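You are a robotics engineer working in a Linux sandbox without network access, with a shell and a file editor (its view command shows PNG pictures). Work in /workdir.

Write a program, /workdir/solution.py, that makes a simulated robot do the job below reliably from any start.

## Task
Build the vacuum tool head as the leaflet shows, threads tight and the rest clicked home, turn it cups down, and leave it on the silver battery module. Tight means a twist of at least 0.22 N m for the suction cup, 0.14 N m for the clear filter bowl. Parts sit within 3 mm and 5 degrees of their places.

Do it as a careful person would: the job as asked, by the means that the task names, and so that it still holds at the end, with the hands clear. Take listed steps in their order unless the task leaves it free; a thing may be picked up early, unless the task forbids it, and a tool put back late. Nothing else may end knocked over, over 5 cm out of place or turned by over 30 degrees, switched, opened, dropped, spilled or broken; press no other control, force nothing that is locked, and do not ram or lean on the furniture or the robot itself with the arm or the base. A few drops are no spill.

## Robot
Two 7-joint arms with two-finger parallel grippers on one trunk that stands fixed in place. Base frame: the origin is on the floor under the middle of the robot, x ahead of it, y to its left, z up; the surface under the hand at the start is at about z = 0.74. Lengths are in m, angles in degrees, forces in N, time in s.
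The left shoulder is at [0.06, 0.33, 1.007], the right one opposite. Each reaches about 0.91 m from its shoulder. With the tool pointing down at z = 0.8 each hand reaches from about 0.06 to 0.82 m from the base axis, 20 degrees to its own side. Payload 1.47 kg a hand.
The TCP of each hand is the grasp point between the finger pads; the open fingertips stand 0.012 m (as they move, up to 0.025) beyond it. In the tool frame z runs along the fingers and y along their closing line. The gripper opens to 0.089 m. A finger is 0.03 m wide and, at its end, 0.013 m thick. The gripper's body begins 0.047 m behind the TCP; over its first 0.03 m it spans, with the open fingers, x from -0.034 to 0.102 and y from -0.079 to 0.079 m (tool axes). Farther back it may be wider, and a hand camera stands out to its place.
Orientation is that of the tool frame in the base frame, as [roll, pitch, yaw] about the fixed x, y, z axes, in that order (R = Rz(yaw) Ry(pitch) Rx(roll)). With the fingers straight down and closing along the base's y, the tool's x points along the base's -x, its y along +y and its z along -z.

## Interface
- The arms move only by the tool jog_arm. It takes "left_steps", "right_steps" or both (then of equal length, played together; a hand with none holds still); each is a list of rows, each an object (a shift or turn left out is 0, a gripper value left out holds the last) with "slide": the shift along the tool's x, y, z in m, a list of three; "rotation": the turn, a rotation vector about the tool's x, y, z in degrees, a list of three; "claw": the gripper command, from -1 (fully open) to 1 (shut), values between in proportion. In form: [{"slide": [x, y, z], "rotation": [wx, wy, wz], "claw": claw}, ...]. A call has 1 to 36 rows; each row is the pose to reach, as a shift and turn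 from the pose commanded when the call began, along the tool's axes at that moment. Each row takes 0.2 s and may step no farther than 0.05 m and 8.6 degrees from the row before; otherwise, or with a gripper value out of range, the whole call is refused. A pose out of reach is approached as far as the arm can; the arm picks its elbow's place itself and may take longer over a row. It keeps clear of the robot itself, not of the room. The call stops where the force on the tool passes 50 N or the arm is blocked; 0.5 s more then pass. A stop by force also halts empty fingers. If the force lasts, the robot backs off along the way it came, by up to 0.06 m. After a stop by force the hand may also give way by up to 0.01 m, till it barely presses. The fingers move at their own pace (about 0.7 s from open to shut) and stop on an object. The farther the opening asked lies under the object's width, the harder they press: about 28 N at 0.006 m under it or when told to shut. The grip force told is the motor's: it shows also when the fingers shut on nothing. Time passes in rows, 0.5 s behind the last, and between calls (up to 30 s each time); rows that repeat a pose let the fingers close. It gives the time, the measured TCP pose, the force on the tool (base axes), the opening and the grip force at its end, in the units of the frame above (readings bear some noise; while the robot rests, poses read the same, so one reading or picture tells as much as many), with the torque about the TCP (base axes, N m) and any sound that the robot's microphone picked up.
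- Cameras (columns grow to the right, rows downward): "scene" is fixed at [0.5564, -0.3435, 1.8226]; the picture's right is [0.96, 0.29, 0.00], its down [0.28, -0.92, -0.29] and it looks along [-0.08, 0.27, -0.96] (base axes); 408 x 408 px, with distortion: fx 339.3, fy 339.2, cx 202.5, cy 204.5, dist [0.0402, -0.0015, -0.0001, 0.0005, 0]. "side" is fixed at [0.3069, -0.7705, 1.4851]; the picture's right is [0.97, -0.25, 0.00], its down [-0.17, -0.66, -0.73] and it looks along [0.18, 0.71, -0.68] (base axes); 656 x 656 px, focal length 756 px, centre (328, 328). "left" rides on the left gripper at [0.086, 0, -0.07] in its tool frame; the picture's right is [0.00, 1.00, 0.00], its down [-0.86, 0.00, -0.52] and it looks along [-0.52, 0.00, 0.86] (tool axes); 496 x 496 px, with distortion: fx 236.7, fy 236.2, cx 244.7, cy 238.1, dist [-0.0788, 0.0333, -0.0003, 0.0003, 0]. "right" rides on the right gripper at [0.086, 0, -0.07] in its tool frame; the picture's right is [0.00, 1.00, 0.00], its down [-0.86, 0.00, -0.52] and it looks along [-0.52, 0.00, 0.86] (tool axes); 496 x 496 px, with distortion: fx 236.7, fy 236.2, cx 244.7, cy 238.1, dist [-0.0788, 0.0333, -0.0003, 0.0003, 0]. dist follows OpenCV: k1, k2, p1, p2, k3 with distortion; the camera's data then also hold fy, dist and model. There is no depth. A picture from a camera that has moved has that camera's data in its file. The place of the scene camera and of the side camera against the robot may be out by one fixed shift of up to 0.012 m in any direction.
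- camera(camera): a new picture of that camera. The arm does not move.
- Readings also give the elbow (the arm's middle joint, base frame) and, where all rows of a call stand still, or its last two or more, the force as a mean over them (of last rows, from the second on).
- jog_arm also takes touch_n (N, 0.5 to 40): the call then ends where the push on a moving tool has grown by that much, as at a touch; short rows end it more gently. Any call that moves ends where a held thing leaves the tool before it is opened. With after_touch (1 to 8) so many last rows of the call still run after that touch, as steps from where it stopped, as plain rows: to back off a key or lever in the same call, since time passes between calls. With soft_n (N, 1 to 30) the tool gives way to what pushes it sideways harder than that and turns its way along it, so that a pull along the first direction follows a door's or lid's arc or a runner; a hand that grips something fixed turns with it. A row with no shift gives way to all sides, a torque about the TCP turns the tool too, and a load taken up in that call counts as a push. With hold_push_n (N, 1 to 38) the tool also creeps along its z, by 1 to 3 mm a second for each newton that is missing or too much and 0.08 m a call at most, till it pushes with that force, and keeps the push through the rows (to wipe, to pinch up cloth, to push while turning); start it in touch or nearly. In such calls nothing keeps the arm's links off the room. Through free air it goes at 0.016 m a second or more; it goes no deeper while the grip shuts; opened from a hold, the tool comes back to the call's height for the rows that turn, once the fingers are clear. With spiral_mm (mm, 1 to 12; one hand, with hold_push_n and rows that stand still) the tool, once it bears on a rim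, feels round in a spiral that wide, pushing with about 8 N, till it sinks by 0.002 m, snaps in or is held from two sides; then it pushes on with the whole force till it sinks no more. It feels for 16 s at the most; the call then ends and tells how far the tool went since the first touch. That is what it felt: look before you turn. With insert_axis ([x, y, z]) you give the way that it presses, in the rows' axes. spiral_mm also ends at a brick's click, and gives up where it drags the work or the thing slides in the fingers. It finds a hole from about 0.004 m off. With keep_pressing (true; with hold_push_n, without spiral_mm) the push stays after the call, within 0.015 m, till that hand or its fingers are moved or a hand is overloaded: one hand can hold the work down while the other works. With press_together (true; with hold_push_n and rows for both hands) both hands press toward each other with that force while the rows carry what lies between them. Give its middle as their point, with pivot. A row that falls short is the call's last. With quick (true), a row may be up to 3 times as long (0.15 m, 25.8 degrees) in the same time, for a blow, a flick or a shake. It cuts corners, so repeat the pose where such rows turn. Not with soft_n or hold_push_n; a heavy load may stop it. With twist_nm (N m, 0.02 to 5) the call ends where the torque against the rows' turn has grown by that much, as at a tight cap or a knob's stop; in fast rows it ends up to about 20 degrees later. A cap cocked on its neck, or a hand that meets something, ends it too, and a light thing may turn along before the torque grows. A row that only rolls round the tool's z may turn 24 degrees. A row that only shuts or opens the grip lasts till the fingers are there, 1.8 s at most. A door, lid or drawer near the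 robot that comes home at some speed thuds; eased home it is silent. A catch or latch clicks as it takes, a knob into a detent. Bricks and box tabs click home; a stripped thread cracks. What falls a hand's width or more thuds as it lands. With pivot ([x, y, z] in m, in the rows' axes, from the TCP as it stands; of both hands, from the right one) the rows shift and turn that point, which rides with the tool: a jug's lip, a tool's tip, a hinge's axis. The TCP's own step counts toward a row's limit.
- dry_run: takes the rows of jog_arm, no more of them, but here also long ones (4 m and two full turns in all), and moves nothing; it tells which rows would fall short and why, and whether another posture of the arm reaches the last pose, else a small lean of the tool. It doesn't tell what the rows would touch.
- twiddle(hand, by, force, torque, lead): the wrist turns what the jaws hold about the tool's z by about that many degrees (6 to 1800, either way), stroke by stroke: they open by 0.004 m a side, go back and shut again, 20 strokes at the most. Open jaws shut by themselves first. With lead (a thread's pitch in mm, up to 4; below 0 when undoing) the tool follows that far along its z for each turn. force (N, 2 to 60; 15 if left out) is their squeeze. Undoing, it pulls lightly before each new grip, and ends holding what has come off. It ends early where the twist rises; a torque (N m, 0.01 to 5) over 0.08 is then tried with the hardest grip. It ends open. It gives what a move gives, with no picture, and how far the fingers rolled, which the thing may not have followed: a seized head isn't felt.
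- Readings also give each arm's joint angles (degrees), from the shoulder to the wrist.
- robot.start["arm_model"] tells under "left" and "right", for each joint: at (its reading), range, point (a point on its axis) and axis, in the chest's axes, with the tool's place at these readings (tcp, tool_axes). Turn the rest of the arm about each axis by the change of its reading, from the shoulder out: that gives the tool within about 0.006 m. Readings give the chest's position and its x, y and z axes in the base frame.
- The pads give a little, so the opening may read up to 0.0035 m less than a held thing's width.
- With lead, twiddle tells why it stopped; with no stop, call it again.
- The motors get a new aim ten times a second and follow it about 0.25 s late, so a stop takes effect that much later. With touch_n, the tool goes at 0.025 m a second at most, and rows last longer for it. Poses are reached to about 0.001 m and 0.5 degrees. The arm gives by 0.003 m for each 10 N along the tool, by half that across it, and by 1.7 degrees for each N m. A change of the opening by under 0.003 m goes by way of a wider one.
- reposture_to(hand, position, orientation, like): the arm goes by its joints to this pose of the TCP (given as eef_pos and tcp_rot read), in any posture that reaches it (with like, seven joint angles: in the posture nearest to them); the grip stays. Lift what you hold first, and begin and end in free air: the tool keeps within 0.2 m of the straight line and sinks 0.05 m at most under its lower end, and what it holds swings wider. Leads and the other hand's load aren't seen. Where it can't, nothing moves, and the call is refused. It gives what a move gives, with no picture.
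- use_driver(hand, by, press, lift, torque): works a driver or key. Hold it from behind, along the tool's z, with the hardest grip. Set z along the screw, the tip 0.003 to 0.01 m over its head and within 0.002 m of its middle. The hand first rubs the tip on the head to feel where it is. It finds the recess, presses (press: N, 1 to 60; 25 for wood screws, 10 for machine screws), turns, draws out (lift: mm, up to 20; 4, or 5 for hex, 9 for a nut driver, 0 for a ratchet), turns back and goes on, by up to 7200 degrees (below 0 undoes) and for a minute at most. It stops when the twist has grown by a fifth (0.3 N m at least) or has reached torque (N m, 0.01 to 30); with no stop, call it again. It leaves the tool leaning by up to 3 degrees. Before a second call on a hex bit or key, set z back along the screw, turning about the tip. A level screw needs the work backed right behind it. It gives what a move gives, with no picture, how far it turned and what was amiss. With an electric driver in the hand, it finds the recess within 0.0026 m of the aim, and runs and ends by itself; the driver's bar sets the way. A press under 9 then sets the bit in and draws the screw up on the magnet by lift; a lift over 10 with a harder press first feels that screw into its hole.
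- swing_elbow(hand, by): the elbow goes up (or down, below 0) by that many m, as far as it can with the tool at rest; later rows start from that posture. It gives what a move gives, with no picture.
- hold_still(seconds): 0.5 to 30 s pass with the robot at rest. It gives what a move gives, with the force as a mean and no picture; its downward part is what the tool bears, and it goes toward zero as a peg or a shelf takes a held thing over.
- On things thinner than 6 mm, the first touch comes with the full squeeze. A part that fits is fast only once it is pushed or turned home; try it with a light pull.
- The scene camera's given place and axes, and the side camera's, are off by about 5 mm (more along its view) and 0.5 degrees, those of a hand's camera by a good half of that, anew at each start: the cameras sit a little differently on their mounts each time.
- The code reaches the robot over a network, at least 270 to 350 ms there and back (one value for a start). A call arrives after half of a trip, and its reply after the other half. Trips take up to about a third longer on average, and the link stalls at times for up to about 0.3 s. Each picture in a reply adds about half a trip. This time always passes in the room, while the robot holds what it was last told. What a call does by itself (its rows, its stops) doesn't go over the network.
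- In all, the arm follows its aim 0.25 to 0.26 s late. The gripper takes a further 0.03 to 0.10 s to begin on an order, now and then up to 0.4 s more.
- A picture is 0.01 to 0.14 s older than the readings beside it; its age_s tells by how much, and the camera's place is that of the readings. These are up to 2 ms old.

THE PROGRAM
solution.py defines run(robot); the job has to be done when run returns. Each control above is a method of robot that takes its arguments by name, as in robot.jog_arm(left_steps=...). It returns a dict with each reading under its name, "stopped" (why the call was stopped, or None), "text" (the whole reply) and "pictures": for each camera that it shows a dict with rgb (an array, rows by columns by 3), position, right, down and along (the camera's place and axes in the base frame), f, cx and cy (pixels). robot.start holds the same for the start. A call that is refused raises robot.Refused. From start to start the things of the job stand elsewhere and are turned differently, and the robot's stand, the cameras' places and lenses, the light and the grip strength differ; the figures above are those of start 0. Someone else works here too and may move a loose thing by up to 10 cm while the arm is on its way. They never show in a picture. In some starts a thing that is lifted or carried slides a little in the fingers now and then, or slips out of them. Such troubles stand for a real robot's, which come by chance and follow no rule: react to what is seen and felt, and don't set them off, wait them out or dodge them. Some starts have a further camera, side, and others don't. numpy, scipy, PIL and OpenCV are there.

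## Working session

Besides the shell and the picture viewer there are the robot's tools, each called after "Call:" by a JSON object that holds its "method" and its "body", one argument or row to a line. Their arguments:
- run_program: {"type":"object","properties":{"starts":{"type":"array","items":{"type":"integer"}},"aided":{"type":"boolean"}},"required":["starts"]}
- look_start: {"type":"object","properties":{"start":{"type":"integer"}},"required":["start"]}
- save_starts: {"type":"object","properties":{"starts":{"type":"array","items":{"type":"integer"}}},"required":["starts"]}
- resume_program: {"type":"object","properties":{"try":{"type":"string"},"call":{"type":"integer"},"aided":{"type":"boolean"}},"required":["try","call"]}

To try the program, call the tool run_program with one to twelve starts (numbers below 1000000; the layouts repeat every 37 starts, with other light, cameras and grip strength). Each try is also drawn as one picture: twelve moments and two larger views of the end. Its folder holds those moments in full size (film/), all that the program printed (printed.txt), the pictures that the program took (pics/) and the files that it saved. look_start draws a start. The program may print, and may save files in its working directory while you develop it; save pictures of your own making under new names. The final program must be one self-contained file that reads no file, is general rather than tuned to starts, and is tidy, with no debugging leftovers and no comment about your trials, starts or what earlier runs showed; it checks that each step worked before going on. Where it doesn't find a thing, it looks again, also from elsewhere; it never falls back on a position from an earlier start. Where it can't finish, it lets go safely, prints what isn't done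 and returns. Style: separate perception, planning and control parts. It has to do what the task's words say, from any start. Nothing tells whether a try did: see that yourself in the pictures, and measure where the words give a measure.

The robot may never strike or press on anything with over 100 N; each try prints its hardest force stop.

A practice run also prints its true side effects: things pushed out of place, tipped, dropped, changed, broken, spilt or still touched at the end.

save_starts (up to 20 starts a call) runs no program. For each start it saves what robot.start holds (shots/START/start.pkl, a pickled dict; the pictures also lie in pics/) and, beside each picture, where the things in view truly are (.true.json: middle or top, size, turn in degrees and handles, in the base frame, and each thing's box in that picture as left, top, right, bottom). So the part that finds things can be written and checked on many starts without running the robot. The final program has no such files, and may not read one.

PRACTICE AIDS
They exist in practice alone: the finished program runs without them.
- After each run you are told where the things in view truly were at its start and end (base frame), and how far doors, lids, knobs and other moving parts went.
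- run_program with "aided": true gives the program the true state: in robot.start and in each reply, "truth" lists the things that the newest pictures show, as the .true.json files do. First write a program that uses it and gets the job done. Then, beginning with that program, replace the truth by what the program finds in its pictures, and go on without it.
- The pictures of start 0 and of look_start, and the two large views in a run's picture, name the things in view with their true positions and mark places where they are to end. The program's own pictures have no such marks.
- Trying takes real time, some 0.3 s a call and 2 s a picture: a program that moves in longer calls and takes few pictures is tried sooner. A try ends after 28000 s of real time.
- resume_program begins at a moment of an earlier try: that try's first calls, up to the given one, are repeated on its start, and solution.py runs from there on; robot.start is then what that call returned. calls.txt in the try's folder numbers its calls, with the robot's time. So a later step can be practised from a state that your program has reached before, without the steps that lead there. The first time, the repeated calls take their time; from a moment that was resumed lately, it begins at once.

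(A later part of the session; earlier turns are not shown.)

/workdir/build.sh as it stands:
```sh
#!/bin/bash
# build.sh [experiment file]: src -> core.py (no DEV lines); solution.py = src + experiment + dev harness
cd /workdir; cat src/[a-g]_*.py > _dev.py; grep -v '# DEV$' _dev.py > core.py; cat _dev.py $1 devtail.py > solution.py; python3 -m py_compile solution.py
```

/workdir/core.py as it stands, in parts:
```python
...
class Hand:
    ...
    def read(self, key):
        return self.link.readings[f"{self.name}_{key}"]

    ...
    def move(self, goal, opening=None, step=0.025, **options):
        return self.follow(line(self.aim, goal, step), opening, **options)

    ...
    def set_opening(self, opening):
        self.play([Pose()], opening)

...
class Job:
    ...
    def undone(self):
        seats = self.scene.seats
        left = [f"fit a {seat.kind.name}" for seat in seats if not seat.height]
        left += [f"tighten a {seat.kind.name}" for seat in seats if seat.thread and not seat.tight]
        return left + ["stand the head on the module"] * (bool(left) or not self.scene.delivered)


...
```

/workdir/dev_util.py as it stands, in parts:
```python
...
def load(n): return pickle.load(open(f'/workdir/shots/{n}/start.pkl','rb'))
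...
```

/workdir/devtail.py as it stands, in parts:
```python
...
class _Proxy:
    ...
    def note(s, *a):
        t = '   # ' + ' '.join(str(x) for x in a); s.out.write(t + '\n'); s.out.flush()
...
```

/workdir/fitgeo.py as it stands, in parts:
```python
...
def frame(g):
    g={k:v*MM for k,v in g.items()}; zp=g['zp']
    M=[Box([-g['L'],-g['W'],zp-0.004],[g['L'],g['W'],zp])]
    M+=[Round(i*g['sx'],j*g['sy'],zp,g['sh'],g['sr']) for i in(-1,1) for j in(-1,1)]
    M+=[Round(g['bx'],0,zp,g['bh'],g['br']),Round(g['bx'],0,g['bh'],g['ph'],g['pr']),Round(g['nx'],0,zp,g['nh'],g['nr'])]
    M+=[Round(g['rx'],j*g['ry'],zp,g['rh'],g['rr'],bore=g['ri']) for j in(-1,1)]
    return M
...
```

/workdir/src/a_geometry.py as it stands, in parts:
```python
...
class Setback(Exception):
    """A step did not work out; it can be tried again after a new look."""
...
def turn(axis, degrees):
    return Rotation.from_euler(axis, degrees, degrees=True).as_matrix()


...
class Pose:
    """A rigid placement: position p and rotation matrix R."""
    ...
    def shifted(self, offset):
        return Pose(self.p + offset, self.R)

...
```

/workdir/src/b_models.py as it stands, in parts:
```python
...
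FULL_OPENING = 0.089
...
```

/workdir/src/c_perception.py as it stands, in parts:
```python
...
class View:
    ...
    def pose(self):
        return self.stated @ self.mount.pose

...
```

```bash
cd /workdir && sed -n 290,560p src/g_job.py
```

```text
            if self.is_fast(hand):
                return rest - kind.pitch / MM * count * angle / 360
        raise Setback(f"the thread of the {kind.name} has not caught")

    def confirm(self, seat, hand):
        """Looks whether the seat's part is where it should be, and again from other sides if it does not seem so."""
        scene, view = self.scene, hand.look()
        scene.track_frame(view, [self.other(hand).body], pivot=seat.point(0))
        return scene.is_seated(seat, [view]) or scene.is_seated(seat, self.views_around(scene.frame.p))

    def fit_part(self, seat):
        """Gets a part onto the seat: resting, clicked home, or with its thread started."""
        if seat.height:
            return
        for part in [part for part in self.scene.parts if not part.upright]:
            self.stand_up(part)
        self.fetch(seat)
        hand = self.grip.hand
        seat.height = self.start_thread(seat) if seat.thread else self.push_on(seat)
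        self.release()
        if not self.confirm(seat, hand):
            seat.height = None
            raise Setback(f"the {seat.kind.name} does not sit in its place")

    # ---------------------------------------------------------------- tightening

    def close_on(self, hand, grasp, opening):
        """Brings the open fingers around something on the frame, looking at the frame on the way."""
        scene = self.scene
        on_frame = scene.frame.inverse()(grasp.p)
        hand.travel(grasp.shifted(UP * max(HOVER, BENCH_Z + 0.135 - grasp.p[2])), opening)
        scene.track_frame(hand.look(), [self.other(hand).body])
        hand.descend(Pose(scene.frame(on_frame), grasp.R), max(0.035, BENCH_Z + 0.13 - grasp.p[2]))

    def screw_down(self, seat, way, **pressing):
        """Runs the part down stroke by stroke, then turns it slowly till the wrist feels its torque."""
        hand, kind, arc = way.hand, seat.kind, way.arc[0] - way.arc[1]
        start, first_height, lead = hand.aim, seat.height, kind.pitch / MM / 360
        snug, slips = False, 0
        for _ in range(45):
            hand.grasp(kind.width)
            to_go = (seat.height - seat.home) / lead
            if snug and slips > 1:
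                stopped = hand.wrench(kind.torque * (1 + TORQUE_MARGIN) / 2, kind.pitch)
            elif snug:
                stopped = hand.roll(min(arc, 45), 1.5, kind.pitch, twist_nm=kind.torque * TORQUE_MARGIN, **pressing)
            else:
                stopped = hand.roll(arc, 22 if to_go > arc + 450 else 5, kind.pitch, twist_nm=0.1, **pressing)
            turned = wrap(tool_yaw(start) - tool_yaw(hand.pose) - 150) + 150
            note('stroke %.0f to go %.0f snug %s stopped %s' % (turned, to_go, snug, bool(stopped)), hand.read('wrist_force'), hand.read('wrist_torque'), 'z %.1f' % (hand.pose.p[2] * 1000), self.link.sounds.strip())  # DEV
            seat.height = max(seat.home, seat.height - turned * lead)
            hand.set_opening(kind.width + RELEASE_PLAY)
            if stopped and "torque" not in stopped:
                raise Setback(f"the hand was stopped while it turned the {kind.name}")
            if stopped and snug:
                if to_go > 270:
                    raise Setback(f"the {kind.name} jams on its thread")
                seat.height = seat.home
                return
            slips += snug and to_go < 270
            snug = bool(stopped)
            hand.wind_back(start.shifted(UP * (seat.height - first_height) * MM), turned)
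        raise Setback(f"the {kind.name} does not get tight")

    def tighten_alone(self, seat):
        """Tightens a part near the frame's middle; the hand's own push keeps the frame from turning."""
        way = self.choose(lone_strokes(self.scene.on_seat(seat), self.hands, self.scene.obstacles()))
        if way is None:
            raise Setback(f"there is no room to turn the {seat.kind.name}")
        note('TIGHTEN', seat.kind.name, way.hand.name, way.arc)  # DEV
        self.close_on(way.hand, way.pose, seat.kind.width + RELEASE_PLAY)
        self.screw_down(seat, way, hold_push_n=9)
        way.hand.rise()
        return way.hand

    def tighten_held(self, seat):
        """Tightens a part while the other hand holds the frame by a cup at its far end."""
        scene = self.scene
        anchors = [scene.on_seat(other) for other in scene.seats if other.kind is CUP and other.at[0] != seat.at[0]]
        hold = self.choose(holds(scene.on_seat(seat), anchors, self.hands, scene.obstacles()))
        if hold is None:
            raise Setback(f"the hands cannot both get at the frame to tighten the {seat.kind.name}")
        holder, turner, planned = hold.hand, hold.stroke.hand, scene.frame
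        note('TIGHTEN', seat.kind.name, seat.at, turner.name, hold.stroke.arc, hold.anchor.pose.p * 1000, tool_yaw(hold.pose), hold.pose.R[:, 2], hold.cost)  # DEV
        self.close_on(holder, hold.pose, CUP.width + PICK_PLAY)
        holder.grasp(CUP.width)
        grasp = Pose((scene.frame @ planned.inverse())(hold.stroke.pose.p), hold.stroke.pose.R)
        self.close_on(turner, grasp, seat.kind.width + RELEASE_PLAY)
        self.screw_down(seat, hold.stroke)
        holder.set_opening(CUP.width + PICK_PLAY)
        turner.rise()
        holder.rise()
        return turner

    def tighten(self, seat):
        hand = self.tighten_held(seat) if seat.kind is CUP else self.tighten_alone(seat)
        if not self.confirm(seat, hand):
            raise Setback(f"the {seat.kind.name} is not fully down")
        seat.tight = True

    # ---------------------------------------------------------------- turning the head over

    def lift_by_bowl(self):
        """Takes the head by its bowl, closing along the frame so that its weight cannot swing it."""
        scene, hand = self.scene, self.left
        bowl = next(scene.on_seat(seat) for seat in scene.seats if seat.kind is BOWL)
        self.right.park()
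        self.close_on(hand, grasp_pose(BOWL, bowl.pose.p, wrap(2 * scene.frame.yaw + 180) / 2), BOWL.width + 0.008)
        hand.grasp(BOWL.width)
        self.grip = Grip(hand, HEAD_BY_BOWL, BOWL.width, hand.pose.inverse() @ scene.frame)
        hand.carry(hand.aim.shifted(UP * 0.12))

    def close_on_flange(self, hand, frame, yaw):
        """Looks at the head's top side, feels for the hoses beside the flange, and shuts the fingers there."""
        def facing(depth):
            return frame @ Pose(UP * depth, turn("z", yaw))

        fit = fit_head([hand.look()], frame)
        note('head', frame.change_to(fit.pose) * [1000, 1000, 1000, 57.3, 57.3, 57.3], '%.2f' % fit.support, fit.count)  # DEV
        if fit.support < 0.45:
            raise Setback("the head's flange is not where it should be")
        frame = fit.pose
        hand.carry(facing(-0.05))
        touched = hand.feel_to(facing(0), force=3, step=0.002)
        note('touched', touched, (frame.inverse() @ hand.pose).p * 1000)  # DEV
        if frame.inverse()(hand.pose.p)[2] < -0.016:
            raise Setback("the fingers met something at the flange")
        hand.move(hand.aim @ Pose(-UP * 0.005))
        hand.grasp(FLANGE.width)
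        self.grip = Grip(hand, FLANGE, FLANGE.width, hand.pose.inverse() @ frame)

    def hand_over(self):
        """Turns the head on its side in front of the robot, where the right hand takes it by its flange."""
        giver, taker, grip = self.left, self.right, self.grip
        upright = tool_pose(HANDOVER, 0)
        sideways = Pose(HANDOVER, turn("x", -90) @ upright.R)
        if giver.pose.R[2, 2] < -0.9:
            giver.carry(upright.shifted(-upright.R @ grip.held.p * [1, 1, 0]))
        giver.carry(sideways.shifted(-sideways.R @ grip.held.p))
        grip.check()
        facing = Pose(grip.pose.p, turn("x", 90) @ upright.R)
        taker.carry(facing @ Pose(-UP * 0.12), FLANGE.width + 0.022)
        self.hook(None, 'sideways')  # DEV
        grip.check()
        self.close_on_flange(taker, grip.pose, 180 * round((grip.pose.inverse() @ facing).yaw / 180 - 0.5) + 90)
        giver.withdraw()
        giver.park()
        taker.carry(upright)

    def lift_by_flange(self):
        """Takes the head where it stands cups down."""
        scene = self.scene
        poses = [scene.frame @ Pose(-UP * 0.12, turn("z", yaw)) for yaw in (90, -90)]
        way = self.choose(way for hand in self.hands for way in approaches(hand, poses, FULL_OPENING, scene.obstacles()))
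        if way is None:
            raise Setback("the head cannot be reached")
        way.hand.travel(way.pose, FLANGE.width + 0.022)
        self.close_on_flange(way.hand, scene.frame, (scene.frame.inverse() @ way.pose).yaw)
        way.hand.carry(Pose((*way.hand.aim.p[:2], HANDOVER[2]), way.hand.aim.R))

    def stand_head(self, frame):
        """Carries the head to over a pose of its frame, lowers it till it touches, and lets go."""
        grip, hand = self.grip, self.grip.hand
        resting = frame @ grip.held.inverse()
        hand.carry(Pose((*resting.p[:2], max(resting.p[2] + 0.05, hand.aim.p[2])), resting.R))
        grip.check()
        touched = hand.feel_to(resting.shifted(-UP * 0.02), force=5, step=0.002)
        grip.check()
        note('stood', touched, (hand.pose.p - resting.p) * 1000)  # DEV
        if not touched or hand.pose.p[2] > resting.p[2] + 0.02:
            raise Setback("the head has not come to stand")
        self.scene.frame, self.grip = frame, None
        hand.set_opening(grip.width + 0.008)
        hand.carry(hand.aim.shifted(UP * 0.1))

    def cups_down_at(self, foot):
        """The pose of the frame when the held head stands on a point, lined up with the module."""
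        yaw = self.grip.pose.yaw + wrap(2 * (self.scene.module.yaw - self.grip.pose.yaw)) / 2
        return Pose(foot + UP * HEAD_HEIGHT, turn("z", yaw)) @ TURNED_OVER

    def deliver(self):
        """Turns the head cups down and stands it on the module, going on from wherever it is."""
        scene = self.scene
        while self.grip or not scene.delivered:
            if not self.grip:
                self.lift_by_flange() if scene.cups_down else self.lift_by_bowl()
                self.hook(None, 'lifted')  # DEV
            if self.grip.kind is HEAD_BY_BOWL:
                self.hand_over()
            hand, place = self.grip.hand, scene.module(UP * MODULE_HEIGHT)
            self.hook(None, 'turned')  # DEV
            self.stand_head(self.cups_down_at(place if hand is self.right else HANDOVER * [1, 1, 0] + UP * BENCH_Z))
            fit = fit_head([hand.look()], scene.frame)
            note('stands', scene.frame.change_to(fit.pose) * [1000, 1000, 1000, 57.3, 57.3, 57.3], '%.2f' % fit.support, fit.count)  # DEV
            if fit.support < 0.5:
                raise Setback("the head does not stand where it was put")
            scene.frame = fit.pose

    # ---------------------------------------------------------------- the sequence

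    def clear_hands(self):
        """Gets the empty hands clear, and puts down a loose part that is still held."""
        if self.grip and not self.grip.is_kept:
            self.grip = None
        for hand in self.hands:
            if not (self.grip and self.grip.hand is hand):
                hand.withdraw()
        if self.grip and self.grip.kind in KINDS:
            self.grip.hand.rise()
            self.set_down(self.scene.frame.p, [self.grip.hand])

    def attempt(self, step, *arguments):
        """Does a step; after a setback, clears the hands, looks again and repeats it."""
        self.failed, reason = [], None
        for _ in range(TRIES):
            try:
                if reason:
                    print(f"Trying again, as {reason}.")
                    self.clear_hands()
                    if self.scene.frame and not self.grip:
                        self.look_again()
                for hand in self.hands:
                    if hand.is_wound and not self.grip:
                        hand.park()
                return step(*arguments)
            except Setback as setback:
                reason = setback
                self.failed += [self.latest] if self.latest else []
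                note('SETBACK', setback); tr(self.link.robot, '', fallen=True)  # DEV
        raise Trouble(reason)

    def build(self):
        seats = self.scene.seats
        for kind in dict.fromkeys(seat.kind for seat in seats):
            for step in (self.fit_part, self.tighten) if kind.torque else (self.fit_part,):
                for seat in seats:
                    if seat.kind is kind:
                        self.attempt(step, seat)

    def do(self):
        self.attempt(self.survey)
        self.build()
        self.attempt(self.deliver)

    def leave(self):
        """Puts down whatever is held and takes the hands away."""
        self.clear_hands()
        if self.grip:
            on_module = self.scene.module(UP * MODULE_HEIGHT)
            self.stand_head(self.scene.frame if self.grip.kind is HEAD_BY_BOWL else self.cups_down_at(on_module))
        for hand in self.hands:
            hand.park()

    def undone(self):
        seats = self.scene.seats
        left = [f"fit a {seat.kind.name}" for seat in seats if not seat.height]
        left += [f"tighten a {seat.kind.name}" for seat in seats if seat.thread and not seat.tight]
        return left + ["stand the head on the module"] * (bool(left) or not self.scene.delivered)


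def run(robot):
    job = Job(robot)
    for stage in (job.do, job.leave):
        try:
            stage()
        except (Setback, Trouble) as reason:
            print(f"Giving up, as {reason}.")
    print("Not done: " + "; ".join(job.undone()) + "." if job.undone() else "The head is built and stands on the module.")
```

```bash
cd /workdir && cat > lint.py <<'EOF'
"""Poor man's pyflakes: undefined globals, unused globals/attributes, long lines."""
import ast, builtins, sys, symtable, re, collections
fn = sys.argv[1] if len(sys.argv) > 1 else 'core.py'
src = open(fn).read(); tree = ast.parse(src)
top = symtable.symtable(src, fn, 'exec')
defined = {s.get_name() for s in top.get_symbols() if s.is_assigned() or s.is_imported() or s.is_namespace()}
def walk(t):
    for s in t.get_symbols():
        if s.is_global() and s.is_referenced() and s.get_name() not in defined and not hasattr(builtins, s.get_name()):
            print('undefined', s.get_name(), 'in', t.get_name(), t.get_lineno())
        if t.get_type() == 'function' and s.is_local() and not s.is_referenced() and not s.get_name().startswith(('_', '.')) and s.get_name() not in ('self', 'cls'):
            if not any(s.get_name() in [x.get_name() for x in c.get_symbols()] for c in t.get_children()):
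                print('unused local', s.get_name(), 'in', t.get_name(), t.get_lineno())
    for c in t.get_children(): walk(c)
walk(top)
loads = collections.Counter(n.id for n in ast.walk(tree) if isinstance(n, ast.Name) and isinstance(n.ctx, ast.Load))
print('unused globals', [d for d in defined if not loads[d]])
attrs = collections.Counter(n.attr for n in ast.walk(tree) if isinstance(n, ast.Attribute) and isinstance(n.ctx, ast.Load))
own = set()
for c in ast.walk(tree):
    if isinstance(c, ast.ClassDef):
        for n in c.body:
            names = [n.name] if isinstance(n, ast.FunctionDef) else [n.target.id] if isinstance(n, ast.AnnAssign) else []
            for x in names:
                own.add(x)
                if not attrs[x] and not x.startswith('__'): print('unused member', c.name, x)
own |= {n.attr for n in ast.walk(tree) if isinstance(n, ast.Attribute) and isinstance(n.ctx, ast.Store)}
for n in ast.walk(tree):
    if isinstance(n, ast.Attribute) and isinstance(n.value, ast.Name) and n.value.id in ('self', 'hand', 'scene', 'grip', 'seat', 'part', 'kind', 'way', 'pick', 'view', 'fit', 'giver', 'taker', 'holder', 'turner', 'hold', 'finder') and n.attr not in own:
        print('unknown attr', n.value.id, n.attr, n.lineno)
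print('long lines', [i + 1 for i, l in enumerate(src.split('\n')) if len(l) > 120])
EOF
./build.sh && python3 lint.py core.py; ls runs | tail -3; cat e9.py | head -60
```

```text
unused local step in filled 160
unused local eye in edges 164
unused local margin in hides 195
unused local eye in paint 427
unused local pose in misses 518
unused local mounted in misses 518
unused local z in find_rectangles 566
unused local frame_at in search_frame 589
unused local dark in merit 594
unused local views in fit_head 611
unused local frame in fit_head 611
unused local freedom in fit_head 611
unused local part in score 720
unused local part in pinpoint 748
unused local view in find 780
unused local pixel in find 780
unused local surest in distinct 801
unused local held in fit_in_hand 811
unused local freedom in fit_in_hand 811
unused local hand in approaches 926
unused local opening in approaches 926
unused local obstacles in approaches 926
unused local least_room in approaches 926
unused local kind in shifting_picks 993
unused local axis in shifting_picks 993
unused local obstacles in turning_poses 1016
unused local opening in play 1175
unused local back in follow 1185
unused local back in reaches 1228
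unused local pitch in roll 1272
unused local but in obstacles 1365
unused local kind in loose 1430
unused local around in finder 1440
unused local leans_of in search_parts 1454
unused local least in search_parts 1454
unused local finder in search_parts 1454
unused local finder in update_parts 1462
unused local suits in set_down 1611
unused local touched in close_on_flange 1870
unused globals ['run']
unused member Hold anchor
long lines [521, 721, 1067, 1412, 1495, 1543, 1739, 1908, 2017]
021_start4
021_start7
021_start8


def drops(robot,j,seed):
    rng=np.random.default_rng(seed); sc=j.scene; done=0; onframe=0
    kinds=[CUP,BOWL,SILENCER,FILTER,SENSOR,EJECTOR,SPACER,CUP]
    order=rng.permutation(len(kinds))
    for i in order:
        kind=kinds[i]
        ways=j.ways_to_take([p for p in sc.loose(kind) if p.upright],j.hands,(0,15,25))
        if not ways: continue
        try:
            j.take(*ways[0]); hand=j.grip.hand
            if onframe<2 and rng.random()<0.4:
                onframe+=1; seat=[s for s in sc.seats if s.kind is kind][0]
                spot=sc.frame(seat.point(seat.mouth+rng.uniform(15,60)))+np.r_[rng.normal(0,0.008,2),0]
            else:
                spots=free_spots(sc.bench,sc.obstacles(),ways[0][0].pose.p); spots=[s for s in spots[:60] if in_reach(hand.shoulder,grasp_pose(kind,s,0))]
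                spot=spots[rng.integers(len(spots))]+UP*rng.uniform(0.07,0.135)
            yaw=heading(spot-hand.shoulder)+rng.uniform(-90,90)
            tool=j.grip.tool_at(spot,yaw); hand.travel(tool)
            hand.move(tool@Pose((0,0,0),turn('y',rng.uniform(-14,14))@turn('x',rng.uniform(-6,6))))
            j.grip=None; hand.set_opening(0.07); robot.hold_still(seconds=2); hand.move(tool_pose(hand.aim.p+UP*0.01,yaw)); hand.rise()
            v=hand.look(); note('DROP',kind.name,spot*1000); tr(robot,kind.name,near=spot); sc.update_parts([v])
        except Setback as e:
            note('SETBACK',e); j.grip=None
            for h in j.hands: h.rise()
    note('WIDE'); j.wide_views(j.right); j.wide_views(j.left)
    r=robot.camera(camera='scene'); T=r['truth']; note('ALL',[(t['name'],t.get('centre'),t['yaw'],t.get('tilt')) for t in T if t.get('tilt')])
    note('AROUND'); j.views_around(j.left,sc.frame.p)
    for t in T:
        if t.get('tilt',0)>10 and t['centre'][2]>0.7:
            p=np.array(t['centre']); hand=min(j.hands,key=lambda h:apart(h.shoulder,p)-0.1*(h is j.left)); j.other(hand).park()
            for tilt in (0,25,45):
                pose=tool_pose((*p[:2],0.87),heading(p-hand.shoulder),tilt)
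                if in_reach(hand.shoulder,pose): break
            try: hand.travel(pose,0.05); hand.look(); note('CLOSE',t['name'],t['centre'],t['yaw'],t['tilt'])
            except Setback as e: note('SETBACK',e)
def experiment(robot):
    fr=[t for t in robot.start['truth'] if 'frame' in t['name']][0]['centre']; key=round(fr[1]*1000)
    j=Job(robot); j.survey()
    if key in (-4,-109,140):
        rng=np.random.default_rng(1)
        def off():
            a=rng.uniform(0,6.3); return np.array([np.cos(a),np.sin(a),0])*(0.0015 if key!=-4 else 0)
        j.offset=off
        for seat in j.scene.seats:
            j.attempt(j.fit_part,seat)
            if seat.kind is BOWL: j.attempt(j.tighten,seat)
    else:
        h=j.right; back=h.aim.inverse()
        for goal in (tool_pose((0.335,-0.179,0.86),29,40),tool_pose((0.5,-0.1,0.86),29,40),tool_pose((0.95,-0.1,0.86),29,0)):
            r=robot.dry_run(right_steps=[row(back@overhead(goal)),row(back@goal)]); note('DRY',{k:v for k,v in r.items() if k!='truth'})
        drops(robot,j,abs(key))
```

```bash
cd /workdir && python3 - <<'EOF'
import pickle, json, glob
keys={}
for s in range(37):
    t=json.load(open(glob.glob(f'shots/{s}/pics/*scene.true.json')[0]))
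    things=t if isinstance(t,list) else t.get('things') or next(v for v in t.values() if isinstance(v,list))
    fr=[x for x in things if 'frame' in x['name']][0]
    keys[s]=(round(fr['centre'][0]*1000),round(fr['centre'][1]*1000),fr['yaw'])
print(keys)
open('layouts.py','w').write('LAYOUTS = '+repr(keys)+'''
def layout(robot):
    c = [t for t in robot.start['truth'] if 'frame' in t['name']][0]['centre']
    return min(LAYOUTS, key=lambda s: np.hypot(LAYOUTS[s][0] - c[0] * 1000, LAYOUTS[s][1] - c[1] * 1000))
''')
EOF
cat > e10_body.py <<'EOF'

DROPS = {}   # layout -> list of (index of the pick, where)
def dropper(robot, job, plan, seed):
    rng = np.random.default_rng(seed); count = [0]
    def let_fall(where):
        hand = job.grip.hand; note('DROP', job.grip.kind.name, where, job.grip.pose.p * 1000)
        hand.set_opening(min(job.grip.width + 0.02, FULL_OPENING)); robot.hold_still(seconds=1); hand.set_opening(0)
        raise Setback('the held thing left the tool (on purpose)')
    def hook(seat, where):
        if seat is None:
            if where in plan: plan.remove(where); let_fall(where)
            return
        key = (job.scene.seats.index(seat), where)
        if key in plan:
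            plan.remove(key); hand = job.grip.hand
            if where == 'hover':
                hand.move(hand.aim.shifted(np.r_[rng.normal(0, 0.012, 2), rng.uniform(0, 0.05)]) @ Pose((0, 0, 0), turn('y', rng.uniform(-10, 10))))
            else:
                hand.move(hand.aim.shifted(np.r_[rng.normal(0, 0.002, 2), 0]))
            let_fall(where)
    job.hook = hook
    fetch = job.fetch
    def fetching(seat):
        fetch(seat)
        key = (job.scene.seats.index(seat), 'way')
        if key in plan:
            plan.remove(key); hand = job.grip.hand
            share = rng.uniform(0, 0.8); p = hand.aim.p * (1 - share) + share * job.scene.frame.p; p[2] = hand.aim.p[2]
            hand.move(Pose(p, hand.aim.R) @ Pose((0, 0, 0), turn('y', rng.uniform(-14, 14))))
            let_fall('way')
    job.fetch = fetching
def finish(robot, job):
    for stage in (job.do, job.leave):
        try:
            stage()
        except (Setback, Trouble) as reason:
            print(f"Giving up, as {reason}.")
    print("Not done: " + "; ".join(job.undone()) + "." if job.undone() else "The head is built and stands on the module.")
EOF
cat > e10_main.py <<'EOF'
def experiment(robot):
    s = layout(robot); job = Job(robot)
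    plans = {3: [(0, 'way'), (2, 'way'), (4, 'way'), (10, 'way')], 5: [(1, 'way'), (3, 'way'), (6, 'way'), (11, 'hover')],
             7: [(0, 'hover'), (2, 'hover'), (5, 'hover'), (7, 'hover')], 8: [(1, 'hover'), (3, 'mouth'), (6, 'mouth'), (12, 'mouth')],
             11: [(0, 'mouth'), (4, 'mouth'), (13, 'way'), 'lifted']}
    dropper(robot, job, plans.get(s, []), s)
    finish(robot, job)
EOF
cat layouts.py e10_body.py e10_main.py > e10.py; ./build.sh e10.py && echo ok
```

```text
{0: (490, -20, -90.0), 1: (473, -18, -93.0), 2: (387, 23, -92.0), 3: (528, 1, -97.0), 4: (404, 43, -84.0), 5: (478, -42, -90.0), 6: (567, 117, -139.0), 7: (434, 48, -83.0), 8: (453, 155, 95.0), 9: (550, -101, 71.0), 10: (353, -90, 100.0), 11: (489, 37, -93.0), 12: (469, 34, -88.0), 13: (386, -4, 100.0), 14: (466, -76, 102.0), 15: (404, -9, 75.0), 16: (421, 72, -88.0), 17: (520, -109, -100.0), 18: (444, -97, 80.0), 19: (490, 30, -90.0), 20: (599, 51, -1.0), 21: (479, 51, -88.0), 22: (421, 12, 80.0), 23: (526, 96, 83.0), 24: (554, -55, -86.0), 25: (449, -70, 97.0), 26: (540, -20, -90.0), 27: (521, -25, -90.0), 28: (417, 50, 99.0), 29: (466, 49, 0.0), 30: (391, -28, -91.0), 31: (500, 11, -95.0), 32: (536, 6, 2.0), 33: (558, 140, -98.0), 34: (376, 66, 0.0), 35: (432, 119, 92.0), 36: (380, 84, 89.0)}
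ok
```

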